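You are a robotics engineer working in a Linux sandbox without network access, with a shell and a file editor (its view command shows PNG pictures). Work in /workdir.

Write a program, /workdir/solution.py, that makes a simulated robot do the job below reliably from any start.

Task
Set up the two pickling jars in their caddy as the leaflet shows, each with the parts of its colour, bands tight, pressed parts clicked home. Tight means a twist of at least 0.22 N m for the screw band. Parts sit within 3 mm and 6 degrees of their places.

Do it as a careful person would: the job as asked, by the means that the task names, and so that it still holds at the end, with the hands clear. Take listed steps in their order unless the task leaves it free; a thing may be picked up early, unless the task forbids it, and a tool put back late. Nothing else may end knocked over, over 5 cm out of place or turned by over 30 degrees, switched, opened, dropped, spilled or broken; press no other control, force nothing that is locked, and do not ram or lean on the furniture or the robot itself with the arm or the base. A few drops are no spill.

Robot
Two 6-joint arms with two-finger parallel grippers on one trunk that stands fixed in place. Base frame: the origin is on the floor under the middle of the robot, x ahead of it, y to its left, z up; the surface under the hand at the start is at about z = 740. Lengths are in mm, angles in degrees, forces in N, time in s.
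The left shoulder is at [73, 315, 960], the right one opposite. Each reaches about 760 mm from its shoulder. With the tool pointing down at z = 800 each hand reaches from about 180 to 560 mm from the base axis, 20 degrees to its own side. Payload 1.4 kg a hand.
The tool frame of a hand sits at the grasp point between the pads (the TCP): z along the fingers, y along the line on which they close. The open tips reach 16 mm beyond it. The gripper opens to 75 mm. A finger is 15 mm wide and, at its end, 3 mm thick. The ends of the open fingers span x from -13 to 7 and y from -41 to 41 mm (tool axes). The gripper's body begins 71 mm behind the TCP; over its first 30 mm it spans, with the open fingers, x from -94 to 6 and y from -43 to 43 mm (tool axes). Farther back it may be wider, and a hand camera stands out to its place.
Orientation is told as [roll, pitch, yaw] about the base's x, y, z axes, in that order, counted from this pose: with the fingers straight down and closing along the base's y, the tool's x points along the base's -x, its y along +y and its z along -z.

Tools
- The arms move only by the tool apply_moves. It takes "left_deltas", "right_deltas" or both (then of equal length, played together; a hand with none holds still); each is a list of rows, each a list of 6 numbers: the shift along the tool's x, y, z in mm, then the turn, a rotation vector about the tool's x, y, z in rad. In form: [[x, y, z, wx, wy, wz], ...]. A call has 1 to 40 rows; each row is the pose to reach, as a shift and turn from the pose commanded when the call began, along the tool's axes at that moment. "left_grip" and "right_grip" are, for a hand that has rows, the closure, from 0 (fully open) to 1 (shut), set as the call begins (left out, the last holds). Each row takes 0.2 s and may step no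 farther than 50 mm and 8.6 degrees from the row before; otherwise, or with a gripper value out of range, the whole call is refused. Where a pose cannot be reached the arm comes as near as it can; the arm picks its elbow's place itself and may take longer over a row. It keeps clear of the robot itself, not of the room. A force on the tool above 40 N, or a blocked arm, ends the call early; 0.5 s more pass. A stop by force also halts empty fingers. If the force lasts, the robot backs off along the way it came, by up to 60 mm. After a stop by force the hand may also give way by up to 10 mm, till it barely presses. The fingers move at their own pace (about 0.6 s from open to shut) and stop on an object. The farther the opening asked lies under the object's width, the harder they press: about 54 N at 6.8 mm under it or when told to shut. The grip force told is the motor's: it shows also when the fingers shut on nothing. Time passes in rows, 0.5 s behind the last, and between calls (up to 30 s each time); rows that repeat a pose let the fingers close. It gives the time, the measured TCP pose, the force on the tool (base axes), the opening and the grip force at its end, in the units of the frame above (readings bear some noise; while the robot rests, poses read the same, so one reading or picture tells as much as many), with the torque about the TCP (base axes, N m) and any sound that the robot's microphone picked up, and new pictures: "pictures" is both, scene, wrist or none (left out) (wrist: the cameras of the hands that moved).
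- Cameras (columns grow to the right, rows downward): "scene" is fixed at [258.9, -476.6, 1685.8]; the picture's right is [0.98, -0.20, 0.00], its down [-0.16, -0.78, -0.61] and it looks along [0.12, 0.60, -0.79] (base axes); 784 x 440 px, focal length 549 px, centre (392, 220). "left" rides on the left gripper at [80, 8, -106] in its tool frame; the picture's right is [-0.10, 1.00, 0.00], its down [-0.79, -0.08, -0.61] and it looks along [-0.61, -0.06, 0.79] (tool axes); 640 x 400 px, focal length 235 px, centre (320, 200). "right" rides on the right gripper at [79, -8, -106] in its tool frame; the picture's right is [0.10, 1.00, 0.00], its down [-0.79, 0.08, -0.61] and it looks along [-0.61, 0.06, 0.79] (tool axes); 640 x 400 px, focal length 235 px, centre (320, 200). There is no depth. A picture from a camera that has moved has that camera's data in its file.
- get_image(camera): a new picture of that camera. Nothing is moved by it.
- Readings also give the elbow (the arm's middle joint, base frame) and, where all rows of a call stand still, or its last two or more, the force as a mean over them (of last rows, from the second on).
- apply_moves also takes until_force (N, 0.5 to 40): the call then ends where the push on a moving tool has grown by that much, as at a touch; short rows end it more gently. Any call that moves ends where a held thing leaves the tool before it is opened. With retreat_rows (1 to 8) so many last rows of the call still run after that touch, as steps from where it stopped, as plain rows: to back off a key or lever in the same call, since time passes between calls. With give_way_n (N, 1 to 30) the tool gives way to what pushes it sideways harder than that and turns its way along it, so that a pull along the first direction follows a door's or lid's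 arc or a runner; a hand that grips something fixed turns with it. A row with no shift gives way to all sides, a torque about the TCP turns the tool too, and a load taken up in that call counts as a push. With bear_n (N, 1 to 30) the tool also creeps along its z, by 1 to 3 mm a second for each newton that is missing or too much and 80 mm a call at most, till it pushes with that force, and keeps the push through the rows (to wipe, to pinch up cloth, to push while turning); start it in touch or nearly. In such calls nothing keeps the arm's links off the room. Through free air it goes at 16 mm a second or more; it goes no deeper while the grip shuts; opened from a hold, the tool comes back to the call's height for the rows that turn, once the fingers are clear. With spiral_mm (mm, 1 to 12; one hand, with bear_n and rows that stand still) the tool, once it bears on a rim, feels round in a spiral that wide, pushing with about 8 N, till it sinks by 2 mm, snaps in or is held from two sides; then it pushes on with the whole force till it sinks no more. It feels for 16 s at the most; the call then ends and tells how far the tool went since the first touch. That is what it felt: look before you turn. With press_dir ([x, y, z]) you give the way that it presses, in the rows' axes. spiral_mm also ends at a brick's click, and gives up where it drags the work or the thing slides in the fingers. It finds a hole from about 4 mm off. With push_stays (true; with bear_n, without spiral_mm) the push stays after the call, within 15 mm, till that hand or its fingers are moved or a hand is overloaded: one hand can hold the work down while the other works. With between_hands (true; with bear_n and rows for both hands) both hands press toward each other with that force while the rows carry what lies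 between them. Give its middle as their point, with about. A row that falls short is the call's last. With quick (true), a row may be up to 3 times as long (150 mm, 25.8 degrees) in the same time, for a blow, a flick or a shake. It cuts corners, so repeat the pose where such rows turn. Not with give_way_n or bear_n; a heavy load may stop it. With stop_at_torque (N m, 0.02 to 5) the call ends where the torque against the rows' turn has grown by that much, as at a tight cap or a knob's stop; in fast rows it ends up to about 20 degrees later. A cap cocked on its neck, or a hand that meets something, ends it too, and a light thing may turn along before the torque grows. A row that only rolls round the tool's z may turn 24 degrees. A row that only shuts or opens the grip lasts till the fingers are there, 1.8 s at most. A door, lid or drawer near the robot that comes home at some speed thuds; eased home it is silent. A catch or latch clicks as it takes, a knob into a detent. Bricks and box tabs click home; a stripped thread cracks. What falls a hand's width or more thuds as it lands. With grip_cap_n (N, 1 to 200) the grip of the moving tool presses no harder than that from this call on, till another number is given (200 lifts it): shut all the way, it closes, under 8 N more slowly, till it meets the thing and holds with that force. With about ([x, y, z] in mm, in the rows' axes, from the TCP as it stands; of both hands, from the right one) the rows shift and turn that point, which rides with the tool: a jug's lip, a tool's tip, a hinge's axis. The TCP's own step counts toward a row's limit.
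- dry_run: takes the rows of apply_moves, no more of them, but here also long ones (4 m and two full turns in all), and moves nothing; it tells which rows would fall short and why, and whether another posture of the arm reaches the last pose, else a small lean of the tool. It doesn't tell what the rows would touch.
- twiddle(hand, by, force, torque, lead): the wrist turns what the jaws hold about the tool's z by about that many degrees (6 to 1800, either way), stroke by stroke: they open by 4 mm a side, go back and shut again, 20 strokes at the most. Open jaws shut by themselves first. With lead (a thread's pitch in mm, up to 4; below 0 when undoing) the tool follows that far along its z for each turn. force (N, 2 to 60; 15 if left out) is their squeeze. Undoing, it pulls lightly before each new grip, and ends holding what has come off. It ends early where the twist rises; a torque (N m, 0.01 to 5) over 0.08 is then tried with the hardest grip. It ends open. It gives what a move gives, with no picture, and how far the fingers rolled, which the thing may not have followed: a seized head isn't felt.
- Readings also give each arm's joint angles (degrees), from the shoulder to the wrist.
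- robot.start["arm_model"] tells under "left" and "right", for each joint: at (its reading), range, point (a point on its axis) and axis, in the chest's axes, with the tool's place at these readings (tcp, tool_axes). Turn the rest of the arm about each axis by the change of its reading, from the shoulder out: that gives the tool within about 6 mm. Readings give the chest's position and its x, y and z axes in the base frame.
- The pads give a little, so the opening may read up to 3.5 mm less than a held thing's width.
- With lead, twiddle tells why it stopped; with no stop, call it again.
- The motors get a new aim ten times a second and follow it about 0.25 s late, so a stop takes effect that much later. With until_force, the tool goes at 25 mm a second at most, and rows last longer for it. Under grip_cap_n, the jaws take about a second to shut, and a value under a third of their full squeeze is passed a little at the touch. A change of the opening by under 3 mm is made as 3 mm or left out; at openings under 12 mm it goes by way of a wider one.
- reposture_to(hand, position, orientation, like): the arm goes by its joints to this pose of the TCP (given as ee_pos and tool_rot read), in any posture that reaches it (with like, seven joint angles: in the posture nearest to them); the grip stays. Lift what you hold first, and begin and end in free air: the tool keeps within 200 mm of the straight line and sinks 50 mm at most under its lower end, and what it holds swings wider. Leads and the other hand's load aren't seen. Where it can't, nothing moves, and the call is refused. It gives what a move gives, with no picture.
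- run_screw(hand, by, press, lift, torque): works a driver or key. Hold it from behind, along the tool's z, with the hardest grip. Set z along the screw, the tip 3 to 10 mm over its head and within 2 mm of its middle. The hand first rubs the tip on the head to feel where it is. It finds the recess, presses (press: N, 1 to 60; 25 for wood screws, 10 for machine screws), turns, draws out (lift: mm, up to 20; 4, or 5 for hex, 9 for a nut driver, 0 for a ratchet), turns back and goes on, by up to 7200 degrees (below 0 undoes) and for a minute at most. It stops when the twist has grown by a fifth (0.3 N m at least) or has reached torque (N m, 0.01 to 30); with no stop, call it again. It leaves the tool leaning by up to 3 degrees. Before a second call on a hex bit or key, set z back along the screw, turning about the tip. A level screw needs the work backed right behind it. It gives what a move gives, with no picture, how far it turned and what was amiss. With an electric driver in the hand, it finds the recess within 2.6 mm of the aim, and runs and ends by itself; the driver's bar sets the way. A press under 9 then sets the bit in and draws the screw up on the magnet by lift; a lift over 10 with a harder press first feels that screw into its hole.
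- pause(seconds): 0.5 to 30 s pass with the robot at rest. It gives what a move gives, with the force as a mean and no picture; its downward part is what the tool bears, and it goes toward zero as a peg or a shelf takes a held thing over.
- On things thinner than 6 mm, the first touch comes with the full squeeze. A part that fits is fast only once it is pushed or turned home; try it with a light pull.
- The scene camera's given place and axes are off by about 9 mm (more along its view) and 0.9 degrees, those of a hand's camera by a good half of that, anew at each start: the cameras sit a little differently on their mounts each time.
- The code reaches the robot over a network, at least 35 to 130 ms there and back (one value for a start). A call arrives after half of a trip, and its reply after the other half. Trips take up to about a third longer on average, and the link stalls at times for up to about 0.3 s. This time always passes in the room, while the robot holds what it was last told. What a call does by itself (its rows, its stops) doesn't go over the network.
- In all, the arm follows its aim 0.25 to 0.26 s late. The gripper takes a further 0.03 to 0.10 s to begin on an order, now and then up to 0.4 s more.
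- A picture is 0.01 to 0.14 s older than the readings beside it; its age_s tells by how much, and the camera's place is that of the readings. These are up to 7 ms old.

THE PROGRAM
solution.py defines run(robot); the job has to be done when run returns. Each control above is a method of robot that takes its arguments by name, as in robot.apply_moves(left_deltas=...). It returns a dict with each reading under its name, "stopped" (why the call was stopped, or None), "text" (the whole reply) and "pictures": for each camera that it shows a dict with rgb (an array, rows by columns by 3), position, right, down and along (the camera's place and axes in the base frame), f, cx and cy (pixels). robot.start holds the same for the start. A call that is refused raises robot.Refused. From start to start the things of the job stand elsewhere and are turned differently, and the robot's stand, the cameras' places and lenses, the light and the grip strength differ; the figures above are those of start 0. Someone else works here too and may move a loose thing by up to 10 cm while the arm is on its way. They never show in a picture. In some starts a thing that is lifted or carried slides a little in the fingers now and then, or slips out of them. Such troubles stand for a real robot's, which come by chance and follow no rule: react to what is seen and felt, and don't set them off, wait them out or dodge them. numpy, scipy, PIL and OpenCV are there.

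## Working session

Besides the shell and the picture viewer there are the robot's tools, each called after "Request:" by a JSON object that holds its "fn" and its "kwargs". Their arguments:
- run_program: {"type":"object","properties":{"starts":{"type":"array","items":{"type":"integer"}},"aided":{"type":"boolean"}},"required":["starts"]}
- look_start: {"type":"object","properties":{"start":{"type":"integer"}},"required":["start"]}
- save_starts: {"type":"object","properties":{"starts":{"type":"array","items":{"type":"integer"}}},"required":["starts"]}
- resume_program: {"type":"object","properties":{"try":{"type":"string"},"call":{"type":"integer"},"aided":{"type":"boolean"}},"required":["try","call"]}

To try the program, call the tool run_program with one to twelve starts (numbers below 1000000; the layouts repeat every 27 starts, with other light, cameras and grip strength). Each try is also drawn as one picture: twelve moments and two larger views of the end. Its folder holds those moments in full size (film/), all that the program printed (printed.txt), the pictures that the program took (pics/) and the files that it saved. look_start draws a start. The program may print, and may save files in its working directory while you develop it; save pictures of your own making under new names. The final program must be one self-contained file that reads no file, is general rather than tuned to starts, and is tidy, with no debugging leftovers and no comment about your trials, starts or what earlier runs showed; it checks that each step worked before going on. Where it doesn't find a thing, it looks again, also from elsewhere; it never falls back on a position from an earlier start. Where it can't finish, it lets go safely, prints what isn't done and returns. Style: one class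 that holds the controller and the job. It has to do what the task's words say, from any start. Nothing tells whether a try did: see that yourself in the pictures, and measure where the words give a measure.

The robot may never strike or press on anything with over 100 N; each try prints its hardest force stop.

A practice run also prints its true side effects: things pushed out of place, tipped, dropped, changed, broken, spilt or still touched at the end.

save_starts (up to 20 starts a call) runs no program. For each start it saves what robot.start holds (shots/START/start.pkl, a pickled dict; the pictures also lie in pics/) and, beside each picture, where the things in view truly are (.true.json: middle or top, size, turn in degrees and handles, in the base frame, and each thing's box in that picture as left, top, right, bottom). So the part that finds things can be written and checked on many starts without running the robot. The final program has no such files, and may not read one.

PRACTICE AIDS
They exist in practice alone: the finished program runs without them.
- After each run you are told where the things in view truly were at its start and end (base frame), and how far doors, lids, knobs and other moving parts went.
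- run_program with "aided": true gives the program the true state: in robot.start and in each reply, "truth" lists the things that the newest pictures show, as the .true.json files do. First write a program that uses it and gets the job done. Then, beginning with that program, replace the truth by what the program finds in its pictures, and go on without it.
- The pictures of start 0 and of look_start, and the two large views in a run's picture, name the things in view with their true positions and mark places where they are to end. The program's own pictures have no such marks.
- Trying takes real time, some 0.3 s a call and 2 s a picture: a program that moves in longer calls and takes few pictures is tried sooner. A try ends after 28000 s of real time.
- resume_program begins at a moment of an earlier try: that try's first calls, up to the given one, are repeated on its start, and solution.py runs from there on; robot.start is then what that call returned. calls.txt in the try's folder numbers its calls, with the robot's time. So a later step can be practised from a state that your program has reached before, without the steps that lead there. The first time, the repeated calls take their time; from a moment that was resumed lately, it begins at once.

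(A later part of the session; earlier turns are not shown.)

```bash
cd /workdir; cat src/c_vision.py src/d_hand.py
```

```text
# ---------------------------------------------------------------- pictures

# How far a pixel is of a colour, from its log red/green, log blue/green and log brightness,
# each counted from that of the table.
TINTS = {
    "table": lambda r, b, l: ramp(r, 0.06, 0.03) * ramp(b, 0.15, 0.08),
    "purple": lambda r, b, l: ramp(np.minimum(r, b), 0.1, 0.4),
    "orange": lambda r, b, l: ramp(np.minimum(r - 0.1, -b), 0.15, 0.45),
    "carrot": lambda r, b, l: ramp(r, 0.15, 0.35) * ramp(b, -0.05, -0.2),
    "cabbage": lambda r, b, l: ramp(r, 0.1, 0.3) * ramp(b, -0.05, 0.1),
    "brown": lambda r, b, l: ramp(r, 0.25, 0.45),
    "wood": lambda r, b, l: ramp(r, 0.1, 0.22) * ramp(r, 0.55, 0.45) * ramp(b, -0.1, -0.22),
    "white": lambda r, b, l: ramp(r, 0.02, 0.06) * ramp(r, 0.28, 0.2) * ramp(b, -0.15, -0.08) * ramp(l, -0.7, -0.4),
    "dark": lambda r, b, l: ramp(l, -0.6, -1.0) * ramp(r, 0.0, 0.05) * ramp(r, 0.4, 0.3),
    "metal": lambda r, b, l: ramp(r, 0.03, 0.11) * ramp(r, 0.45, 0.35) * ramp(abs(b), 0.3, 0.2),
}


def develop(picture, green):
    """Colour ratios of a picture; green is the table's colour, for a picture that shows little of it."""
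    rgb = picture["rgb"].astype(np.float32)
    logs = np.log(cv2.GaussianBlur(rgb, (0, 0), 0.7) + 4)
    ratios = np.dstack([logs[..., 0] - logs[..., 1], logs[..., 2] - logs[..., 1], logs.mean(2)])
    table = (ratios[..., 0] < green[0] + 0.04) & (abs(ratios[..., 1] - green[1]) < 0.2) & (rgb[..., 1] > 50)
    if table.sum() > 4000:
        green = np.median(ratios[table], axis=0)
    ratios -= green
    table &= ratios[..., 0] < 0.035
    small = cv2.resize(np.dstack([ratios * table[..., None], table]).astype(np.float32), None,
                       fx=0.125, fy=0.125, interpolation=cv2.INTER_AREA)
    small = cv2.GaussianBlur(small, (0, 0), 2.5)
    ratios -= cv2.resize(small[..., :3] / (small[..., 3:] + 0.03), table.shape[::-1])
    return Record(f=picture["f"], centre=np.array([picture["cx"], picture["cy"]]) - 0.5, green=green,
                  mask=np.zeros_like(table), ratios=ratios.astype(np.float16), rgb=picture["rgb"], tints={})


def tint(view, colour):
    if colour not in view.tints:
        share = TINTS[colour](*np.moveaxis(view.ratios.astype(np.float32), 2, 0))
        view.tints[colour] = np.uint8(255 * share)
    return view.tints[colour]


def project(view, P):
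    return P[..., :2] / np.maximum(P[..., 2:], 5) * view.f + view.centre


def sample(image, uv):
    """Interpolated values at pixels given as rows x columns x 2; zero outside the image."""
    return cv2.remap(image, uv.astype(np.float32), None, cv2.INTER_LINEAR).astype(np.float32)


def in_sight(view, P, masked=True):
    """Which points, given in the camera's frame, lie in the picture and not behind the gripper."""
    uv = project(view, P)
    size = np.array(view.mask.shape[::-1])
    column, row = np.moveaxis(np.clip(uv, 0, size - 1).astype(int), -1, 0)
    return (P[..., 2] > 20) & ((uv > 4) & (uv < size - 5)).all(-1) & ~(view.mask[row, column] & masked)


def silhouette(view, pieces, A):
    """The pixels that convex pieces cover when their pose in the camera's frame is A."""
    image = np.zeros(view.mask.shape, np.uint8)
    for corners, value in pieces:
        P = apply(A, corners)
        if P[:, 2].max() > 20:
            uv = np.clip(project(view, P), -2000, 2000)
            outward = uv - uv.mean(0)
            hull = cv2.convexHull(np.int32(16 * uv - 8 * outward / (length(outward)[:, None] + 0.5)))
            cv2.fillConvexPoly(image, hull, value, shift=4)
    return image


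def grown(image, pixels):
    return cv2.dilate(np.uint8(image), np.ones((2 * pixels + 1,) * 2, np.uint8)) > 0


def gripper_mask(view, tool, opening):
    """The pixels that the gripper covers when its pose in the camera's frame is tool."""
    body = np.array(list(product((7, -94), (-45, 45), (-62, -100))) + list(product((-15,), (-35, 35), (-150,))))
    return grown(silhouette(view, finger_patches(opening) + [(body, 1)], tool), 3)


def pixel_rates(view, A, points, tangents):
    """Pixels and normals of outline points, and how far along the normals a step of the pose moves them."""
    P = apply(A, points)
    uv = project(view, P)
    along = project(view, P + 0.1 * tangents @ A[:3, :3].T) - uv
    normal = along[:, ::-1] * [1, -1] / (length(along)[:, None] + 1e-9)
    rate = np.c_[normal, -(normal * P[:, :2]).sum(1) / P[:, 2]] * view.f / P[:, 2:] @ A[:3, :3]
    return uv, normal, np.c_[rate, np.cross(points, rate)]


def colour_steps(share, uv, inward, reach):
    """Offsets along inward to where a colour begins, and how clearly it does."""
    offsets = np.arange(-reach, reach + 0.1, 0.5)
    profile = sample(share, uv[:, None] + np.arange(-reach - 3, reach + 3.1, 0.5)[:, None] * inward[:, None]) / 255
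    total = np.cumsum(profile, axis=1)
    rise = (total[:, 12:] - 2 * total[:, 6:-6] + total[:, :-12]) / 6
    best = (rise * np.exp(-0.5 * (offsets / reach) ** 2)).argmax(1)
    return offsets[best] + 0.25, ramp(rise[np.arange(len(best)), best], 0.15, 0.6)


def edge_steps(view, uv, normal, reach):
    """Offsets along normal to the nearest edge, and how clear it is."""
    offsets = np.arange(-reach - 1.5, reach + 1.6, 0.5)
    line = uv[:, None] + offsets[:, None] * normal[:, None]
    along = (normal[:, ::-1] * [1, -1])[:, None]
    profile = np.sqrt(sum(sample(view.rgb, line + k * along) for k in (-1, 0, 1)) / 3 + 2)
    slope = profile[:, 4:] + profile[:, 3:-1] - profile[:, 1:-3] - profile[:, :-4]
    grey = slope.mean(-1, keepdims=True)
    strength = np.sqrt(grey[..., 0] ** 2 + 4 * ((slope - grey) ** 2).mean(-1)) / 2
    before, here, after, offsets = strength[:, :-2], strength[:, 1:-1], strength[:, 2:], offsets[3:-3]
    score = ((here >= before) & (here >= after)) * np.minimum(here, 1.5) * np.exp(-0.5 * (offsets / (0.6 * reach)) ** 2)
    best = np.arange(len(uv)), score.argmax(1)
    fine = (before - after)[best] / np.minimum((before - 2 * here + after)[best], -1e-6) / 4
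    return offsets[best[1]] + np.clip(fine, -0.25, 0.25), (score[best] > 0) * ramp(here[best], 0.25, 0.85)


def sides(view, pieces, A, points, tangents):
    """For outline points, the sign of the normal that leads into the silhouette; zero off its border."""
    uv, normal, _ = pixel_rates(view, A, points, tangents)
    cover = sample(255 * silhouette(view, pieces, A), uv[:, None] + [[1.5], [-1.5]] * normal[:, None])
    return np.round((cover[:, 0] - cover[:, 1]) / 255)


def edges(view, form, A):
    """Points and tangents of the edges that a shape may show; glass shows its silhouette alone."""
    eye = inverse(A)[:3, 3]
    spacing = 3.5 * length(eye - form.middle) / view.f
    points, tangents = outline(form.solids, form.lines, eye, spacing)
    if form.glass:
        more, along = outline(form.glass, [], eye, spacing)
        border = sides(view, patches(form.glass), A, more, along) != 0
        return np.vstack([points, more[border]]), np.vstack([tangents, along[border]])
    return points, tangents


def fit(view, form, colour, A, expected, covariance, visible):
    """Fits a shape to the picture, from the pose A on and held toward the expected one.

    Gives the pose, the quadratic form of its fit there, the share of the outline that lies on
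    edges and the share that has the right colour inside; None if too little of it is in sight.
    """
    corners = np.vstack([piece for piece, _ in form.tinted])[::7]
    corners = corners[in_sight(view, apply(A, corners), False)]
    if len(corners) == 0:
        return None
    rates = pixel_rates(view, A, corners, np.cross(corners - form.middle, inverse(A)[:3, 3]) / 1e4)[2]
    reach = min(3 * np.sqrt((rates @ covariance * rates).sum(1).mean()), 16)
    reaches = [round(r) for r in (reach, reach * 0.6, reach * 0.35, 3.0) if 3 <= r <= reach] + [2.0, 1.5, 1.5]
    for turn, reach in enumerate(reaches):
        if turn == 0 or reach == 2:
            points, tangents = edges(view, form, A)
            seen = visible(points, A)
            if seen.sum() < 12:
                return None
            points, tangents = points[seen], tangents[seen]
            side = sides(view, form.tinted, A, points, tangents) * (points[:, 2] > form.clear_above)
        uv, normal, rates = pixel_rates(view, A, points, tangents)
        if reach > 2:
            offsets, clear = colour_steps(tint(view, colour), uv, side[:, None] * normal, reach)
            offsets = offsets * side
        else:
            offsets, clear = edge_steps(view, uv, normal, reach)
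        done, step = pose_to_step(inverse(expected) @ A), np.zeros(6)
        for scale in (reach, reach / 2, reach / 3):
            weight = clear / (1 + ((offsets - rates @ step) / scale) ** 2) / (0.4 * reach) ** 2
            H, b = rates.T * weight @ rates, rates.T @ (weight * offsets)
            step = covariance @ np.linalg.solve(np.eye(6) + H @ covariance, b + H @ done) - done
        A = A @ step_to_pose(step)
    inner = (uv + 2 * side[:, None] * normal)[side != 0]
    coloured = sample(tint(view, colour), inner[None]).mean() / 255 if len(inner) > 5 else 1.0
    support = np.mean(clear * (abs(offsets - rates @ step) < 0.8))
    damping = np.linalg.inv(np.eye(6) + H @ doubt(0.1 + length(A[:3, 3]) / 1200, 0.3 + 20 / form.bound))
    return Record(A=A, H=damping @ H, b=damping @ (b - H @ step), count=len(points), coloured=coloured,
                  support=support, good=support > 0.35 + 0.6 * max(0.5 - coloured, 0))


def misfit(fitted, expected, covariance):
    """How unlikely a fit is, in squared spreads, for a pose that was expected with this covariance."""
    offset = pose_to_step(inverse(fitted.A) @ expected)
    pull = fitted.b - fitted.H @ offset
    cost = offset @ fitted.H @ offset - 2 * fitted.b @ offset
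    return cost - pull @ covariance @ np.linalg.solve(np.eye(6) + fitted.H @ covariance, pull)


def on_plane(view, camera, uv, height):
    way = camera[:3, :3] @ np.r_[(uv - view.centre) / view.f, 1]
    return camera[:3, 3] + way * (height - camera[2, 3]) / min(way[2], -1e-3)


def sightings(view, camera, form, colour, stances, ignored):
    """Poses on the table at which a shape, in one of its stances, covers a patch of its colour."""
    patches = np.uint8((tint(view, colour) > 127) & ~ignored)
    count, labels, boxes, centres = cv2.connectedComponentsWithStats(patches)
    found = []
    for label in range(1, count):
        left, top, width, height, area = boxes[label]
        height_of_middle = TABLE + apply(stances[0], form.middle[None])[0, 2]
        spot = on_plane(view, camera, centres[label], height_of_middle)
        size = 2 * form.bound * view.f / max(apply(inverse(camera), spot[None])[0, 2], 20)
        if area < 25 or length(spot - camera[:3, 3]) > 750 or not 0.3 * size < np.hypot(width, height) < 2.4 * size:
            continue
        corner = np.maximum([left, top] - np.int32(size / 2), 0)
        window = np.s_[corner[1]:top + height + int(size / 2), corner[0]:left + width + int(size / 2)]
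        part = Record(f=view.f, centre=view.centre - corner, mask=ignored[window])
        patch, tried = labels[window] == label, []
        if tint(view, "table")[window][grown(patch, 5) & ~grown(patch, 2)].mean() < 60:
            continue
        for stance in stances:
            place = spot * [1, 1, 0] + TABLE * UP
            for _ in range(3):
                pose = frame(place) @ stance
                whole = silhouette(part, form.tinted, inverse(camera) @ pose) > 0
                cover = whole & ~part.mask
                if not cover.any():
                    break
                middle = np.argwhere(cover).mean(0)[::-1]
                place = place + spot - on_plane(part, camera, middle, height_of_middle)
            else:
                hit = (cover & patch).sum()
                overlap = hit / (cover.sum() + area - hit)
                corners = apply(inverse(camera) @ pose, np.vstack([piece for piece, _ in form.tinted]))
                shown = cover.sum() / whole.sum() * in_sight(view, corners, False).mean()
                tried.append(Record(view=view, camera=camera, pose=pose, overlap=overlap, shown=shown, area=area))
        best = max(tried, key=lambda t: t.overlap, default=None)
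        if best and best.overlap > 0.5 and best.shown > 0.5:
            found.append(best)
    return found


# ---------------------------------------------------------------- the hand

PAD = np.array([-1.0, 0.0, 9.0])
OPEN = 75.0
# Balls that fill the hand, as x, y, z and radius; a finger's y is counted from the face of its pad.
FINGER_BALLS = np.array([
    [4, 1.5, 14, 2], [3, 2.5, 7, 3], [2, 3.5, -2, 4], [1, 4.5, -12, 5], [-2, 8, -27, 8], [-6, 11, -44, 12],
    [-7, 13, -62, 14], [-6, 1.5, 13, 2], [-10, 2, 6, 2.5], [-17, 2.5, -2, 3], [-25, 3, -11, 3.5], [-33, 4, -20, 4],
    [-44, 5, -32, 5], [-58, 5, -45, 6], [-75, 5, -55, 7], [-88, 4, -62, 6], [-25, 8, -40, 9], [-35, 10, -60, 12],
    [-58, 8, -62, 9]])
BODY_BALLS = np.array([[x, y, -86, 18] for x in (-10, -44, -78) for y in (-29, 0, 29)] + [
    [-44, 0, -122, 38], [-44, 0, -166, 42], [87, 0, -115, 25], [55, 0, -135, 18], [20, 0, -140, 18]])
ARM_RADII = np.array([45, 40, 40])


def hand_balls(opening):
    finger = FINGER_BALLS + [0, opening / 2, 0, 0]
    return np.vstack([finger, finger * [1, -1, 1, 1], BODY_BALLS])


def arm_balls(poses):
    """Centres of balls round the wrist and the forearm."""
    elbow, wrist = poses[..., 2, :3, 3], poses[..., 3, :3, 3]
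    return np.stack([wrist, 0.7 * wrist + 0.3 * elbow, 0.4 * wrist + 0.6 * elbow], axis=-2)


def hand_pose(point, yaw, pitch):
    """The tool's pose with the pads at a point; below zero, pitch swings the fingers ahead."""
    return frame(point, spin(2, yaw) @ spin(1, pitch) @ DOWN) @ frame(-PAD)


def raised(T, height):
    return frame(np.multiply.outer(height, UP)) @ T


def joint_margin(geometry, q):
    return np.minimum(q - geometry.limits[:, 0], geometry.limits[:, 1] - q).min(-1)


def paced(geometry, postures, speed):
    """Rows of postures along a path, with a soft start and end, at a speed in mm a row."""
    postures = np.array(postures)
    turns = np.degrees(abs(np.diff(postures, axis=0)))
    shifts = length(np.diff(tool_at(geometry, postures)[:, :3, 3], axis=0))
    way = np.r_[0, np.cumsum(np.max([turns.max(1) / 3, turns.sum(1) / 7, shifts / speed], axis=0) + 1e-6)]
    count = int(way[-1] + min(way[-1], 2) + 1)
    steps = np.minimum(np.minimum(np.arange(1, count + 1), np.arange(count, 0, -1)), 3)
    return np.column_stack([np.interp(np.cumsum(steps) * way[-1] / steps.sum(), way, q) for q in postures.T])


def subdivided(geometry, start, commands):
    """The commands within the joints' limits, with rows put in where a step would be too long."""
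    commands = np.clip(np.vstack([start, commands]), *geometry.limits.T)
    tools = tool_at(geometry, commands)
    steps = pose_to_step(inverse(tools[:-1]) @ tools[1:])
    counts = 1 + np.maximum(length(steps[:, :3]) / 47, length(steps[:, 3:]) / 0.14).astype(int)
    return np.vstack([np.linspace(a, b, count + 1)[1:] for a, b, count in zip(commands, commands[1:], counts)])
```

```bash
cd /workdir; cat src/e_model.py
```

```text
# ---------------------------------------------------------------- the job

SIDES = ("left", "right")
COLOURS = ("purple", "orange")
STACK = ("jar", "weight", "lid", "band", "grommet", "airlock", "bell", "cap")
PICKLES = {"purple": "cabbage", "orange": "carrot"}
PLAIN = {"caddy": "brown", "weight": "white", "bell": "white", "band": "metal",
         "tamper": "wood", "holder": "wood", "block": "wood"}
MAP = np.stack(np.meshgrid(np.arange(100, 1200, 10.0), np.arange(-1000, 1000, 10.0), TABLE, indexing="ij"), -1)[:, :, 0]


# How a part is held: its width, the lowest height of the fingertips, the squeeze, its weight, and the best lean
# of the fingers with its leeway, in degrees. Where it goes: on what and how high; how far above that place it
# meets the mouth, and how far above it the part is let go or comes to rest under the given push.
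PARTS = {kind: Record(**dict(zip("width floor squeeze weight lean leeway on height depth rest push".split(), row)))
         for kind, row in {
    "jar": (50, 88, 200, 3.8, -10, 25, "caddy", 10, 24, 0, 2),
    "weight": (13.6, 15, 30, 0.4, -20, 10, "jar", 73.3, 29, 1.5, 0),
    "lid": (23.8, 9, 40, 0, -10, 25, "jar", 97, 5, 0, 6),
    "band": (58, 2.5, 40, 0, -5, 20, "jar", 92.3, 12, 6.2, 4),
    "grommet": (22, 9.5, 6, 0, -10, 20, "lid", 10.5, 7.5, 0.5, 5),
    "airlock": (33, 30, 30, 0, -10, 20, "grommet", 2.5, 14.5, 5, 0),
    "bell": (22, 24, 15, 0, -10, 25, "airlock", 26, 34, 11.5, 0),
    "cap": (39, 2.5, 30, 0, -10, 20, "airlock", 49, 11, 1, 4),
    "tamper": (22, 83, 30, 0.2, -20, 25, "caddy", 10, 24, 0, 2)}.items()}
CLICKING = ("grommet", "airlock", "cap")
TIGHT = 0.4
RELAY = 5
INNER_VIEWS = [(280, 300, 950, -25, 3), (300, 110, 950, -5, 0), (450, 120, 980, -35, -20), (440, 310, 980, -5, -15)]
OUTER_VIEWS = [(470, 500, 980, 10, -18), (300, 500, 950, 35, 0)]


def ancestors(thing):
    return [thing] + ancestors(thing.parent) if hasattr(thing, "kind") else []


def title(thing):
    return f"{thing.jar} {thing.kind}" if thing.jar else thing.kind


def pad_height(thing, pitch):
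    """How high above a part's foot the pads take it."""
    return PARTS[thing.kind].floor + 7 * (abs(np.cos(pitch)) + abs(np.sin(pitch)))


def standing(yaw=0.0):
    return frame(R=spin(2, yaw))


def lying(kind, yaw):
    """A round part on its side, its middle above the origin and its top toward yaw."""
    form = SHAPES[kind]
    return frame(form.radius * UP, spin(2, yaw) @ spin(1, np.pi / 2)) @ frame(-form.middle)


def stances(kind):
    turns = SHAPES[kind].turns
    if kind == "airlock":
        return [lying(kind, yaw) for yaw in np.radians(np.arange(0, 360, 15))]
    return [standing(yaw) for yaw in (np.radians(np.arange(0, 360 / turns, 7.5)) if turns else [0])]


class Mishap(Exception):
    """A move did not go as planned."""


class Pickler:
    """The controller and the job."""

    def __init__(self, robot):
        self.robot = robot
        self.covariance = np.zeros((0, 0))
        self.nodes = []
        self.green = np.array([-0.05, -0.19, 4.7])
        self.arms = [self.new_arm(side, robot.start) for side in SIDES]
        self.things = [self.new_thing(kind, colour) for kind in STACK for colour in COLOURS]
        self.caddy, self.tamper, self.holder = (self.new_thing(kind) for kind in ("caddy", "tamper", "holder"))
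        self.things += [self.caddy, self.tamper, self.holder, self.new_thing("block"), self.new_thing("block")]
        self.attach(self.tamper, self.holder, frame(HOLDER_FLOOR * UP), doubt((0.7, 0.7, 0.3), (1.5, 1.5, 0)))
        self.tamper.known = False
        self.leaflet, self.active = None, self.arms[0]
        self.table = np.zeros(MAP.shape[:2], bool)
        self.table_edges = np.zeros((0, 3))

    # ------------------------------------------------------------ the model and its filter

    def new_slot(self, covariance):
        size = len(self.covariance)
        self.covariance = np.pad(self.covariance, (0, len(covariance)))
        self.covariance[size:, size:] = covariance
        return slice(size, size + len(covariance))

    def new_node(self, parent, local, covariance, **rest):
        slot = self.new_slot(covariance)
        self.nodes.append(Record(parent=parent, local=local, slot=slot, loose=np.zeros((6, 6)), **rest))
        return self.nodes[-1]

    def new_thing(self, kind, colour=None):
        shade = PICKLES[colour] if kind == "jar" else PLAIN.get(kind, colour)
        return self.new_node(None, frame(), np.zeros((6, 6)), kind=kind, jar=colour, shade=shade, form=SHAPES[kind],
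                             known=False, seen=None, misses=0, fast=False, done=False, faces=np.zeros(4))

    def new_arm(self, side, start):
        geometry = arm_geometry(start["arm_model"][side], np.round(start["chest position"]))
        foot = geometry.points[0]
        base = self.new_node(None, frame(foot), doubt((15, 6, 6), (0.4, 0.8, 0.01)))
        arm = Record(side=side, geometry=geometry, base=base, errors=np.zeros(JOINT_DOUBT.shape), held=None,
                     slot=self.new_slot(np.diag(JOINT_DOUBT.ravel() ** 2)), slack=np.zeros(6), load=np.zeros(3),
                     outward=np.sign(foot[1]), opening=start[side + "_gripper_width"], bias=np.zeros(6), out=False)
        arm.q = arm.command = self.joints_read(arm, start)
        arm.present = arm.q, arm.slack
        picture = start["pictures"][side]
        axes = Rotation.from_matrix(np.c_[picture["right"], picture["down"], picture["along"]]).as_matrix()
        mount = inverse(tool_at(geometry, arm.q)) @ frame(picture["position"], axes)
        arm.camera = self.new_node(arm, mount, doubt(4, 0.5))
        arm.fingers = self.new_node(arm, frame(), np.zeros((6, 6)), kind="fingers", form=SHAPES["fingers"], shade="dark")
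        return arm

    @staticmethod
    def joints_read(arm, reply):
        """The joint readings, sharpened by the finer reading of the tool's position."""
        q = arm.geometry.sign * (np.radians(reply[arm.side + "_joint angles"])[JOINTS] - REST)
        poses = links(arm.geometry, q)
        rates = np.cross(joint_axes(poses), poses[6, :3, 3] - poses[:6, :3, 3])
        return q + rates @ np.linalg.solve(rates.T @ rates + 2e4 * np.eye(3), reply[arm.side + "_ee_pos"] - poses[6, :3, 3])

    def locate(self, node):
        """A node's pose in the base frame, and how the filter's state moves it. An arm stands for its tool."""
        if node is None:
            return np.eye(4), np.zeros((6, len(self.covariance)))
        if hasattr(node, "geometry"):
            T, rates = self.locate(node.base)
            terms = error_terms(node.geometry, node.q, node.load, node.slack)
            poses = T @ frame(-node.geometry.points[0]) @ links(node.geometry, node.q + (terms * node.errors).sum(0))
            axes = joint_axes(poses)
            screws = np.c_[np.cross(poses[:6, :3, 3], axes), axes].T
            rates[:, node.slot] = (screws[:, None] * terms).reshape(6, -1)
            return poses[6], rates
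        T, rates = self.locate(node.parent)
        T = T @ node.local
        rates[:, node.slot] = adjoint(T)
        return T, rates

    def pose(self, node):
        if node is None or hasattr(node, "geometry"):
            return self.locate(node)[0]
        return self.pose(node.parent) @ node.local

    def relative(self, origin, node):
        (A, origin_rates), (B, rates) = self.locate(origin), self.locate(node)
        return inverse(A) @ B, adjoint(inverse(B)) @ (rates - origin_rates)

    def attach(self, thing, parent, local, covariance, loose=np.zeros((6, 6))):
        """Starts a thing's estimate anew, at a pose in its parent's frame; loose is how it may shift unnoticed."""
        thing.parent, thing.local, thing.loose, thing.known, thing.misses = parent, local, loose, True, 0
        self.covariance[thing.slot], self.covariance[:, thing.slot] = 0, 0
        self.covariance[thing.slot, thing.slot] = covariance

    def put_on_table(self, thing, pose, shift, turn):
        axes = np.kron(np.eye(2), pose[:3, :3])
        turns = bool(thing.form.turns or pose[2, 2] < 0.7)
        self.attach(thing, None, pose, axes.T @ doubt((shift, shift, 0.1), (0.1, 0.1, turn * turns)) @ axes,
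                    axes.T @ doubt((3, 3, 0), (0, 0, turns * min(200 / thing.form.radius, 8))) @ axes)

    def assume(self, arm, q, slack):
        """Takes a new posture; the drift of the joints fades with the way gone."""
        keep = np.exp(-abs(q - arm.q).sum() / np.radians(25) - 0.03)
        drift = np.arange(6, 12) + arm.slot.start
        arm.q, arm.slack = q, slack
        arm.errors[1] *= keep
        self.covariance[drift] *= keep
        self.covariance[:, drift] *= keep
        self.covariance[drift, drift] += (1 - keep ** 2) * JOINT_DOUBT[1] ** 2

    def correct(self, origin, node, fitted):
        """The iterated update of the filter by a pose that was fitted to a picture."""
        H, b, total = fitted.H, fitted.b, np.zeros(len(self.covariance))
        for _ in range(3):
            A, rates = self.relative(origin, node)
            gain = self.covariance @ rates.T @ np.linalg.inv(np.eye(6) + H @ rates @ self.covariance @ rates.T)
            change = gain @ (b - H @ (pose_to_step(inverse(fitted.A) @ A) - rates @ total)) - total
            total += change
            steps = step_to_pose(np.array([change[other.slot] for other in self.nodes]))
            for other, step in zip(self.nodes, steps):
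                other.local = other.local @ step
            for arm in self.arms:
                arm.errors += change[arm.slot].reshape(JOINT_DOUBT.shape)
            if abs(change).max() < 0.5:
                break
        self.covariance -= gain @ H @ rates @ self.covariance
        self.covariance = (self.covariance + self.covariance.T) / 2

    # ------------------------------------------------------------ seeing

    def new_view(self, arm, picture):
        view = develop(picture, self.green)
        self.green = view.green
        view.arm, view.q, view.slack, view.opening = arm, arm.q, arm.slack, arm.opening
        view.mask = gripper_mask(view, inverse(arm.camera.local), view.opening)
        return view

    def recall(self, view):
        """Puts the arm of the model where it stood for a picture, and gives the camera's pose."""
        if view.arm.q is not view.q:
            self.assume(view.arm, view.q, view.slack)
        return self.pose(view.arm.camera)

    def visible(self, view, thing, points, A):
        """Which points of a thing neither the gripper nor any known thing hides."""
        P = apply(A, points)
        if thing.kind == "fingers":
            return in_sight(view, P, False) & (points[:, 2] > -45)
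        at_tool = apply(view.arm.camera.local, P)
        between = (abs(at_tool[:, 1]) < view.opening / 2 + 1) & (length(at_tool) < 60)
        seen = in_sight(view, P, ~between)
        camera = self.pose(view.arm.camera)
        for other in self.things:
            if other.known and seen.any():
                B = inverse(A) if other is thing else inverse(self.pose(other)) @ camera
                seen[seen] = ~hidden(other.form, apply(B, P[seen]), B[:3, 3])
        return seen

    def observe(self, view, thing, start=None):
        """Fits a thing to a picture and learns from it. True if it's there, False if not, None if out of sight."""
        expected, rates = self.relative(view.arm.camera, thing)
        spread = rates @ self.covariance @ rates.T

        def attempt(covariance):
            return fit(view, thing.form, thing.shade, expected if start is None else start, expected, covariance,
                       lambda points, A: self.visible(view, thing, points, A))

        fitted = attempt(spread)
        if fitted and thing.loose.any() and fitted.count > 40:
            shifted = attempt(spread + thing.loose)
            if shifted and shifted.good and shifted.support > fitted.support + 0.02 and (
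                    not fitted.good or misfit(shifted, expected, spread) > 25):
                fitted = shifted
                self.covariance[thing.slot, thing.slot] += thing.loose
        thing.fitted = fitted
        if not fitted or not fitted.good:
            return False if fitted else None
        self.correct(view.arm.camera, thing, fitted)
        if thing.kind == "jar":
            self.read_label(view, thing)
        return True

    def observe_all(self, view):
        """Fits the things that appear large enough, the largest first, and notes which were seen."""
        camera = self.recall(view)
        sizes = [(thing.form.bound * view.f / length(self.pose(thing)[:3, 3] - camera[:3, 3]), thing)
                 for thing in self.things if thing.known and not (thing.done and thing.kind in ("weight", "bell"))]
        for thing in self.things:
            thing.seen = None
        for size, thing in sorted(sizes, key=lambda pair: -pair[0]):
            if size > 7:
                thing.seen = self.observe(view, thing)

    def read_label(self, view, jar):
        """Gathers for each face of a jar how surely it shows the label, a band lighter than the strips beside it."""
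        A = self.relative(view.arm.camera, jar)[0]
        spots = LABEL + np.array([[[x, 0, z] for x in np.linspace(-16, 16, 13)] for z in (-16, -8, 8, 16)])
        for face in range(4):
            eye = inverse(A @ standing(face * np.pi / 2))[:3, 3] - LABEL
            points = spots @ spin(2, face * np.pi / 2).T
            seen = self.visible(view, jar, points.reshape(-1, 3), A).reshape(4, -1).all(0)
            if -eye[1] > 0.3 * length(eye) and seen.sum() > 3:
                light = np.log(sample(view.rgb, project(view, apply(A, points[:, seen])))[..., 1:] + 4).mean(-1)
                contrast = min(np.median(light[1] - light[0]), np.median(light[2] - light[3]))
                jar.faces[face] = np.clip(jar.faces[face] + np.clip(contrast / 0.15 - 1.3, -1, 1) * seen.mean(), -4, 4)

    def face_label(self, jar):
        """Turns a jar's frame to its likeliest label, and tells whether that is sure."""
        best = jar.faces.argmax()
        turn = adjoint(standing(best * np.pi / 2))
        jar.local, jar.faces = jar.local @ standing(best * np.pi / 2), np.roll(jar.faces, -best)
        jar.loose = turn.T @ jar.loose @ turn
        self.covariance[jar.slot] = turn.T @ self.covariance[jar.slot]
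        self.covariance[:, jar.slot] = self.covariance[:, jar.slot] @ turn
        return jar.faces[0] - jar.faces[1:].max() > 1.4

    def covered(self, view, camera, leaflet_too):
        """The pixels taken by the gripper, by known things and, if asked, by the leaflet."""
        image = np.zeros(view.mask.shape, np.uint8)
        for thing in self.things:
            if thing.known:
                image |= silhouette(view, patches(thing.form.hull), inverse(camera) @ self.pose(thing))
        if leaflet_too and self.leaflet is not None:
            image |= silhouette(view, [(np.vstack([LEAFLET, LEAFLET * [1, 1, 0]]), 1)], inverse(camera) @ self.leaflet)
        return grown(image, 2) | view.mask

    def find_caddy(self, views):
        """Finds the caddy in pictures of cameras that may still be far off, and sets those right by it."""
        caddy, found = self.caddy, []
        for view in views:
            found += sightings(view, self.recall(view), caddy.form, caddy.shade, stances("caddy"), view.mask)
        found = sorted((s for s in found if s.overlap > 0.65), key=lambda s: -s.overlap * s.shown ** 2)
        for s in found:
            s.pose = inverse(s.camera) @ s.pose
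        for s in found:
            pose = self.recall(s.view) @ s.pose
            ways = [s.pose, s.pose @ standing(np.pi)]
            if not caddy.known:
                votes = [sum(sample(tint(s.view, colour), project(s.view, apply(A, np.array(list(product(
                    x + np.arange(-20, 21, 5), TAG_Y + np.arange(-20, 21, 4), [34])))))[None]).mean()
                    * (colour == "purple") for colour, x in POCKETS.items()) for A in ways]
                if max(votes) > 25:
                    start = ways[np.argmax(votes)]
                    pose = self.recall(s.view) @ start
                    self.put_on_table(caddy, frame([*pose[:2, 3], TABLE], spin(2, heading(pose[:3, 0]))), 40, 10)
                    caddy.known = bool(self.observe(s.view, caddy, start))
            elif length(pose[:2, 3] - caddy.local[:2, 3]) < 90:
                self.observe(s.view, caddy, ways[int(pose[:3, 0] @ caddy.local[:3, 0] < 0)])

    def map_table(self, views):
        """Marks where the table was seen, and takes the outline of that."""
        for view in views:
            P = apply(inverse(self.recall(view)), MAP)
            green = sample(tint(view, "table"), project(view, P)) > 200
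            self.table |= green & in_sight(view, P) & (length(P) < 1000)
        solid_part = cv2.morphologyEx(np.uint8(self.table), cv2.MORPH_OPEN, np.ones((5, 5), np.uint8))
        _, labels, boxes, _ = cv2.connectedComponentsWithStats(solid_part)
        if len(boxes) > 1:
            cells = np.float32(MAP[labels == 1 + boxes[1:, 4].argmax()][:, :2])
            corners = cv2.boxPoints(cv2.minAreaRect(cells)).astype(float)
            middles = (corners + np.roll(corners, 1, axis=0)) / 2
            normals = (middles - corners.mean(0)) / length(middles - corners.mean(0))[:, None]
            self.table_edges = np.c_[normals, (normals * middles).sum(1)]

    def on_table(self, points):
        """How far points lie inside the table's outline."""
        return (self.table_edges[:, 2] - points[..., :2] @ self.table_edges[:, :2].T).min(-1)

    def find_leaflet(self, views):
        """Searches the pose at which the leaflet's margin is white, with no white just beyond it."""
        across, up = LEAFLET[0] - LEAFLET[1], LEAFLET[2] - LEAFLET[1]

        def border(inset):
            u, v = np.array([(a, b) for a, b in product(np.linspace(0, 1, 9), np.linspace(0, 1, 5))
                             if a in (0, 1) or b == 0]).T[:, :, None]
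            return (LEAFLET[1] + u * across + v * up
                    + inset * ((1 - 2 * u) * across / length(across) + (1 - 2 * v) * up / length(up)))

        cameras = [inverse(self.recall(view)) for view in views]
        best, spans = np.array([750, self.pose(self.caddy)[1, 3], 0]), np.array([300, 360, 1.2])
        for count, gap in ((25, 30), (9, 14), (9, 8), (9, 5)):
            grid = best + spans * np.array(list(product(np.linspace(-1, 1, count), repeat=3)))
            poses = frame(np.c_[grid[:, :2], np.full(len(grid), TABLE)], spin(2, grid[:, 2]))
            score = np.zeros(len(grid))
            for sign in (1, -1):
                points = apply(poses, border(sign * gap)).astype(np.float32)
                for view, camera in zip(views, cameras):
                    P = apply(camera.astype(np.float32), points)
                    score += sign * (in_sight(view, P) * (sample(tint(view, "white"), project(view, P)) - 100)).sum(1)
            best, spans = grid[score.argmax()], spans * 3 / (count - 1)
        self.leaflet = poses[score.argmax()]

    def find(self, wanted, views):
        """Looks for things on the table; each goes to the spot at which most pictures show its shape."""
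        groups = {(thing.kind, thing.shade): [] for thing in wanted}
        for view in views:
            camera = self.recall(view)
            covers = [self.covered(view, camera, leaflet_too) for leaflet_too in (False, True)]
            for (kind, shade), found in groups.items():
                form = SHAPES["stand" if kind == "holder" and self.tamper.parent is self.holder else kind]
                found += sightings(view, camera, form, shade, stances(kind), covers[shade in ("white", "metal", "wood")])
        choices = []
        for key, found in groups.items():
            for s in found:
                s.spot = apply(s.pose, SHAPES[key[0]].middle[None])[0]
                s.worth = (s.overlap - 0.5) * s.shown * min(s.area / 200, 1)
            choices += [(sum(t.worth for t in found if length(t.spot - s.spot) < 15) + s.worth, key, s)
                        for s in found if s.overlap > 0.6 and self.on_table(s.spot) > 0]
        for _, key, s in sorted(choices, key=lambda choice: -choice[0]):
            thing = next((t for t in wanted if not t.known and (t.kind, t.shade) == key), None)
            if thing and self.room(s.spot[None], [t for t in self.things if t.known])[0] > 6:
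                self.recall(s.view)
                before, thing.faces = thing.local, np.zeros(4)
                if thing is self.caddy and s.pose[:3, 0] @ before[:3, 0] < 0:
                    s.pose = s.pose @ standing(np.pi)
                self.put_on_table(thing, s.pose, 5, 8)
                if self.observe(s.view, thing, inverse(s.camera) @ s.pose):
                    self.mark(thing, True)
                else:
                    thing.known, thing.local = False, before

    def room(self, points, things):
        """The distance of points from the nearest of these things."""
        result = np.full(points.shape[:-1], 1e3)
        for thing in things:
            result = np.minimum(result, distance(thing.form, apply(inverse(self.pose(thing)), points)))
        return result

    def missing(self):
        return [thing for thing in self.things if not thing.known and thing.parent is None]

    def mark(self, thing, known):
        """Notes a thing as found or as lost, with all that sits on it."""
        for other in self.things:
            if thing in ancestors(other):
                other.known = known

    def follow_changes(self, view):
        """Gives up the places of things that a picture doesn't show there, and looks for all that is missing."""
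        camera = self.recall(view)
        for thing in self.things:
            if thing.seen:
                thing.misses = 0
            elif thing.seen is False and thing.parent is None and thing.fitted.count > 30:
                place = (silhouette(view, thing.form.tinted, inverse(camera) @ thing.local) > 0) & ~view.mask
                thing.misses += 3 if place.any() and tint(view, "table")[place].mean() > 110 else 1
                self.mark(thing, thing.misses < 3)
        if self.missing():
            self.find(self.missing(), [view])

    def make_sense(self, views):
        """Builds the model from the pictures of the survey."""
        for view in views:
            self.observe(view, view.arm.fingers)
        for view in views:
            view.mask = gripper_mask(view, inverse(view.arm.camera.local), view.opening)
        self.find_caddy(views)
        if not self.caddy.known:
            return
        self.map_table(views)
        self.find_leaflet(views)
        for coloured in (False, False, True, True):
            wanted = [thing for thing in self.missing() if coloured or thing.shade not in COLOURS]
            if wanted:
                self.find(wanted, views)
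                for view in views:
                    self.observe_all(view)
        self.table[:] = False
        self.map_table(views)
        self.find_leaflet(views)
```

```bash
cd /workdir; cat src/f_move.py src/g_plan.py
```

```text
    # ------------------------------------------------------------ moving

    def take(self, reply):
        """Takes in the readings of a reply."""
        for arm in self.arms:
            q = self.joints_read(arm, reply)
            if abs(q - arm.q).max() > 0.002 or arm is self.active:
                self.assume(arm, q, np.clip(arm.slack + (q - arm.q) / np.radians(0.2), -1, 1))
            arm.present, arm.opening = (arm.q, arm.slack), reply[arm.side + "_gripper_width"]
            arm.force = np.array(reply.get(arm.side + "_mean force", reply[arm.side + "_ft_force"]))
            arm.moment = np.array(reply[arm.side + "_moment"])

    def return_to_present(self):
        """Puts the arms of the model back, after earlier pictures were recalled."""
        for arm in self.arms:
            self.assume(arm, *arm.present)

    def send(self, arm, commands, opening=None, **options):
        """Plays rows of joint commands, in as many calls as they need; gives the last reply."""
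        self.active, commands = arm, subdivided(arm.geometry, arm.command, commands)
        if opening is not None:
            options[arm.side + "_grip"] = 1 - opening / OPEN
        for first in range(0, len(commands), 40):
            part = commands[first:first + 40]
            rows = pose_to_step(inverse(tool_at(arm.geometry, arm.command)) @ tool_at(arm.geometry, part))
            reply = self.robot.apply_moves(**{arm.side + "_deltas": rows.tolist()}, **options)
            self.take(reply)
            arm.command = part[-1]
            if reply["stopped"]:
                arm.command, arm.bias = arm.q, np.zeros(6)
                if "stop_at_torque" in options:
                    break
                raise Mishap(reply["stopped"])
        return reply

    def true_links(self, arm, q):
        errors = (error_terms(arm.geometry, q, arm.load, arm.slack) * arm.errors).sum(-2)
        return self.pose(arm.base) @ frame(-arm.geometry.points[0]) @ links(arm.geometry, q + errors)

    def joints_to(self, arm, T):
        """The joint readings at which the tool truly stands at T."""
        q = true = joints_for(arm.geometry, frame(arm.geometry.points[0]) @ inverse(self.pose(arm.base)) @ T)
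        for _ in range(2):
            q = true - (error_terms(arm.geometry, q, arm.load, arm.slack) * arm.errors).sum(-2)
        return q

    def yielding(self, arm, force, point=None, twist=0.0):
        """How far the command has to lead the joints for the tool to exert a force and a twist about the vertical."""
        poses = self.true_links(arm, arm.q)
        point = poses[6, :3, 3] if point is None else point
        return (torques(poses, point, force) + np.multiply.outer(twist, joint_axes(poses)[:, 2])) / STIFFNESS

    def follow(self, arm, postures, speed, **options):
        """Moves through free air along postures, with the command ahead by what friction and load hold back."""
        path = np.vstack([arm.q, paced(arm.geometry, [arm.q, *postures], speed)])
        lead, commands, run = arm.command - arm.q, [], np.zeros(6)
        for step, q in zip(np.diff(path, axis=0), path[1:]):
            run = np.where(run * step > 0, run, 0) + step
            steady = arm.bias + FRICTION * np.sign(step) - self.yielding(arm, arm.load)
            lead = lead + (steady - lead) * np.minimum(abs(step) / (2 * FRICTION), 1)
            commands.append(q + lead)
        reply = self.send(arm, commands, **options)
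        arm.bias = arm.bias + 0.4 * (abs(run) > 4 * FRICTION) * np.clip(path[-1] - arm.q, -0.02, 0.02)
        return reply

    def glide(self, arm, goal, speed=12, **options):
        """Moves the tool along a straight line."""
        start = self.pose(arm)
        step, shares = pose_to_step(inverse(start) @ goal), np.linspace(0, 1, 7)[1:, None]
        postures = self.joints_to(arm, start @ step_to_pose(shares * step))
        if joint_margin(arm.geometry, postures).min() < 0:
            raise Mishap("a pose is out of reach")
        return self.follow(arm, postures, speed, **options)

    def settle(self, arm, goal, sideways, upward, tries=4):
        """Repeats a short move until the held thing's foot, or else the pads, are within these tolerances."""
        point = np.r_[arm.held.local[:3, 3] if arm.held else PAD, 1]
        for _ in range(tries):
            tool = self.pose(arm)
            miss, turn = (tool - goal) @ point, pose_to_step(inverse(tool) @ goal)[3:]
            if length(miss[:2]) < sideways and abs(miss[2]) < upward and length(turn) < 0.025:
                break
            self.glide(arm, goal)

    def grip(self, arm, opening, force=200):
        """Sets the fingers and waits for them."""
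        self.send(arm, [arm.command], opening, grip_cap_n=force)
        for _ in range(4):
            before = arm.opening
            self.send(arm, [arm.command] * 2)
            if abs(arm.opening - before) < 0.5:
                break

    def look(self, arm):
        """Takes a picture with a hand's camera and brings the model up to date."""
        view = self.new_view(arm, self.robot.get_image(camera=arm.side)["pictures"][arm.side])
        if arm.opening > OPEN - 1:
            self.observe(view, arm.fingers)
        self.observe_all(view)
        self.follow_changes(view)
        return view

    def clearance(self, arm, q, balls, ignored=(), touched=(), alone=False):
        """The least gap between the arm and its surroundings, for each posture.

        The fingers alone may come near the things in touched, where None stands for the table.
        """
        poses = self.true_links(arm, q)
        P = np.concatenate([apply(poses[..., 6, :, :], balls[:, :3]), arm_balls(poses)], axis=-2)
        radii = np.r_[balls[:, 3], ARM_RADII]
        fingers = np.arange(len(radii)) < 2 * len(FINGER_BALLS)
        gaps = [P[..., 2] - TABLE + 100 * (fingers & (None in touched)), length(np.maximum(P[..., ::2] - PLATFORM, 0))]
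        gaps += [edge[2] + (100 if abs(edge[1]) > 0.7 else 0) - P[..., :2] @ edge[:2]
                 for edge in self.table_edges if edge[0] > -0.7]
        if self.leaflet is not None:
            x, y, z = np.moveaxis(apply(inverse(self.leaflet), P), -1, 0)
            gaps.append(np.max([0.52 * z - 0.85 * x, abs(y) - LEAFLET[0, 1], z - LEAFLET[2, 2], -x], axis=0) - 8)
        other = self.true_links(self.other(arm), self.other(arm).q)
        centres = np.vstack([apply(other[6], np.array([[-15, 0, -30], [-44, 0, -100], [60, 0, -115]])), arm_balls(other)])
        gaps += [length(P - centre) - radius for centre, radius in zip(centres, (70, 75, 60, 60, 50, 50)) if not alone]
        gap = np.min(gaps, axis=0)
        for thing in self.things:
            if thing not in ignored and thing is not arm.held:
                T = self.pose(thing)
                near = length(P - apply(T, thing.form.middle[None])) < thing.form.bound + radii + 35
                near &= ~(fingers & (thing in touched))
                if near.any():
                    gap[near] = np.minimum(gap[near], distance(thing.form, apply(inverse(T), P[near])))
        return (gap - radii).min(-1)

    def other(self, arm):
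        return self.arms[arm is self.arms[0]]

    def route(self, arm, goal):
        """The shortest clear path to a posture, by way of raised and drawn back postures at both ends."""
        balls = hand_balls(arm.opening)
        if arm.held:
            hull = np.vstack([ring(s, i, 8) for s in arm.held.form.hull for i in range(len(s.r))])
            balls = np.vstack([balls, np.c_[apply(arm.held.local, hull), np.zeros(len(hull))]])
        ends = np.array([arm.q, goal])
        tools, gaps = self.true_links(arm, ends)[:, 6], self.clearance(arm, ends, balls)
        tips = tools[:, :3, 3]

        def spare(start, end):
            q = np.linspace(start, end, int(abs(end - start).sum() / 0.04) + 3)
            away = length(self.true_links(arm, q)[:, None, 6, :3, 3] - tips)
            return (self.clearance(arm, q, balls) - np.minimum((gaps - 2 + 0.2 * away).min(1), 22)).min()

        vias = []
        for end, tool in zip(ends, tools):
            inward = (arm.geometry.points[0] - tool[:3, 3]) * [1, 1, 0]
            inward /= length(inward)
            across = np.cross(inward, UP)
            shifts = list(product(range(0, 241, 30), range(0, 241, 40), (0, -0.25)))
            postures = self.joints_to(arm, np.array([
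                frame(tool[:3, 3] + up * UP + back * inward, Rotation.from_rotvec(lean * across).as_matrix() @ tool[:3, :3])
                for up, back, lean in shifts]))
            postures[0] = end
            vias.append([Record(q=q, cost=up + 0.8 * back - 300 * lean, end=end, spare=None)
                         for q, (up, back, lean) in zip(postures, shifts)
                         if joint_margin(arm.geometry, q) > 0.05 or up == back == lean == 0])
        tested = 0
        for a, b in sorted(product(*vias), key=lambda pair: pair[0].cost + pair[1].cost + 60 * length(pair[0].q - pair[1].q)):
            for via in (a, b):
                via.spare = spare(via.end, via.q) if via.spare is None else via.spare
            if min(a.spare, b.spare) > 0:
                if spare(a.q, b.q) > 0:
                    return [a.q, b.q, goal]
                tested += 1
                if tested > 1500:
                    break
        raise Mishap("no clear path")

    def travel(self, arm, goal):
        """Takes the tool to a pose along a clear path, once the other arm is out of the way."""
        if self.other(arm).out:
            self.park(self.other(arm))
        arm.out = True
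        self.follow(arm, self.route(arm, self.joints_to(arm, goal)), 25 if arm.held else 40)

    def park(self, arm):
        goal = hand_pose((235, 400 * arm.outward, 985), 0.5 * arm.outward, 0.0)
        self.follow(arm, self.route(arm, self.joints_to(arm, goal)), 40)
        arm.out = False

    # ------------------------------------------------------------ planning

    def grasps(self, thing, pose, kinds, spare, support, leeway):
        """For each arm and each kind of grasp of a part at a pose: its cost, and the tool's best pose for it."""
        part = PARTS[thing.kind]
        yaws = np.radians(np.arange(0, 360, 360 if thing.form.turns else 15 if pose[2, 2] > 0.7 else 180))
        tools = pose @ standing(yaws[:, None]) @ kinds
        balls = hand_balls(min(part.width + spare, OPEN))
        rise = part.depth - part.rest + 15 if support else 35
        cost = np.full((2,) + tools.shape[:2], np.inf)
        for arm, row in zip(self.arms, cost):
            q = self.joints_to(arm, np.array([tools, raised(tools, rise / 2), raised(tools, rise)]))
            margin = np.degrees(joint_margin(arm.geometry, q).min(0))
            fits = (margin > 6) & (tools[..., 2, 2] < 0.1)
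            if fits.any():
                gap = self.clearance(arm, q[:, fits], balls, [thing], [None] + ancestors(support), alone=True).min(0)
                lean = np.degrees(np.arctan2(tools[fits][:, 2, 0], -tools[fits][:, 2, 2]))
                row[fits] = np.where(gap > 3, ramp(gap, 20, 0) ** 2 * 8 + ramp(margin[fits], 25, 0) ** 2 * 3
                                     + ((lean - part.lean) / leeway) ** 2 + (q[0, fits, 5] / 1.6) ** 2
                                     + (q[0, fits, 4] / 0.6) ** 2, np.inf)
        if thing.kind == "band" and support:
            cost += sum(np.minimum(np.roll(cost, step, axis=1), 20) for step in (-2, -1, 1, 2)) / 8
        return Record(cost=cost.min(1).ravel(), tools=tools[cost.argmin(1), np.arange(len(kinds))].reshape(-1, 4, 4))

    def free_spots(self, thing):
        """Poses on the table, well apart, at which a part could be set down."""
        cells = MAP[::2, ::2].reshape(-1, 3)
        cells = cells[(self.on_table(cells) > 55) & (cells[:, 0] > 230) & (cells[:, 0] < 560) & (abs(cells[:, 1]) < 560)]
        room = self.room(cells + 8 * UP, [t for t in self.things if t is not thing]) - thing.form.bound
        spots = []
        for cell, free in sorted(zip(cells, room), key=lambda pair: -min(pair[1], 45) + abs(pair[0][0] - 380) / 20):
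            if free > 12 - thing.form.height / 4 and all(length(cell - spot) > 70 for spot in spots):
                spots.append(cell)
        yaws = heading(self.pose(self.caddy)[:3, 0]) + np.radians(np.arange(0, 360, 30))
        stands = lying(thing.kind, yaws) if thing.kind == "airlock" else standing(yaws[:12 if thing.form.turns else 1])
        return [frame(spot) @ stand for spot in spots for stand in stands]

    def plan(self, thing):
        """The next leg of a part's way: straight to its seat, or to a spot on the table for a new grasp."""
        part, pose, (support, seat) = PARTS[thing.kind], self.pose(thing), self.seat_of(thing)
        sideways = pose[2, 2] < 0.7 or thing.kind == "airlock" and thing.parent is not support
        pitches = np.radians(np.arange(-130, 131, 5) if sideways else np.arange(-45, 21, 5))
        yaws = np.radians(np.arange(0, 360, 15 if thing.form.turns else 360))
        fresh = hand_pose(pad_height(thing, pitches)[:, None] * UP, yaws[:, None], pitches).reshape(-1, 4, 4)
        leeway = 45 if sideways else part.leeway

        def options(kinds, spots):
            return [self.grasps(thing, self.pose(support) @ seat, kinds, 10, support, leeway)] + [
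                self.grasps(thing, spot, kinds, 16, None, leeway) for spot in spots]

        if thing.parent in self.arms:
            kinds = inverse(thing.local)[None]
            kinds = kinds if thing.form.turns else standing(np.pi / 2 - heading(kinds[0, :3, 1])) @ kinds
            start = Record(cost=np.array([0 if arm.held is thing else np.inf for arm in self.arms]), tools=[pose] * 2)
        else:
            kinds, start = fresh, self.grasps(thing, pose, fresh, 16, thing.parent, leeway)
        ends, spots, rest = options(kinds, []), [], [0]
        if (start.cost + ends[0].cost).min() > RELAY + 2 and not self.seated(thing):
            spots = self.free_spots(thing)
            ends = options(kinds, spots)
            costs = np.array([end.cost for end in (ends if kinds is fresh else options(fresh, spots))])
            legs = np.array([(costs + row).min(1) for row in costs]) + RELAY
            rest = np.minimum(legs[0], (legs[1:] + legs[0, 1:, None]).min(0, initial=np.inf))
            rest[0] = 0
        total = np.array([start.cost + end.cost + more for end, more in zip(ends, rest)])
        index, way = np.unravel_index(total.argmin(), total.shape)
        if np.isinf(total[index, way]):
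            raise Mishap("there is no way to take it there")
        return Record(arm=self.arms[2 * way // total.shape[1]], grasp=inverse(pose) @ start.tools[way],
                      spot=spots[index - 1] if index else None, tool=ends[index].tools[way], cost=total[index, way])

    def inspect(self, point, eyes, appeal=lambda eye: 0):
        """Takes a picture of a point, from a place that appeals and is apart from the earlier ones in eyes."""
        choices = []
        for arm in self.arms:
            yaws, pitches, ranges = np.array(list(product(range(-75, 76, 25), (-45, -30, -15, 0), (210, 290, 400)))).T
            R = spin(2, heading(point - arm.geometry.points[0]) + np.radians(yaws)) @ spin(1, np.radians(pitches)) @ DOWN
            places = point - ranges[:, None] * (R @ [-0.3, 0, 0.95])
            tools = frame(places, R) @ frame(-arm.camera.local[:3, 3])
            q = self.joints_to(arm, tools)
            fits = (joint_margin(arm.geometry, q) > 0.15) & (self.clearance(arm, q, hand_balls(OPEN), alone=True) > 40)
            choices += [(min([200, *(length(eye - other) for other in eyes)]) / 150 - far / 300 + appeal(eye)
                         + 0.2 * (arm is self.active), arm, tool, eye)
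                        for tool, eye, far in zip(tools[fits], places[fits], ranges[fits])]
        if choices:
            _, arm, tool, eye = max(choices, key=lambda choice: choice[0])
            eyes.append(eye)
            self.travel(arm, tool)
            self.look(arm)
```

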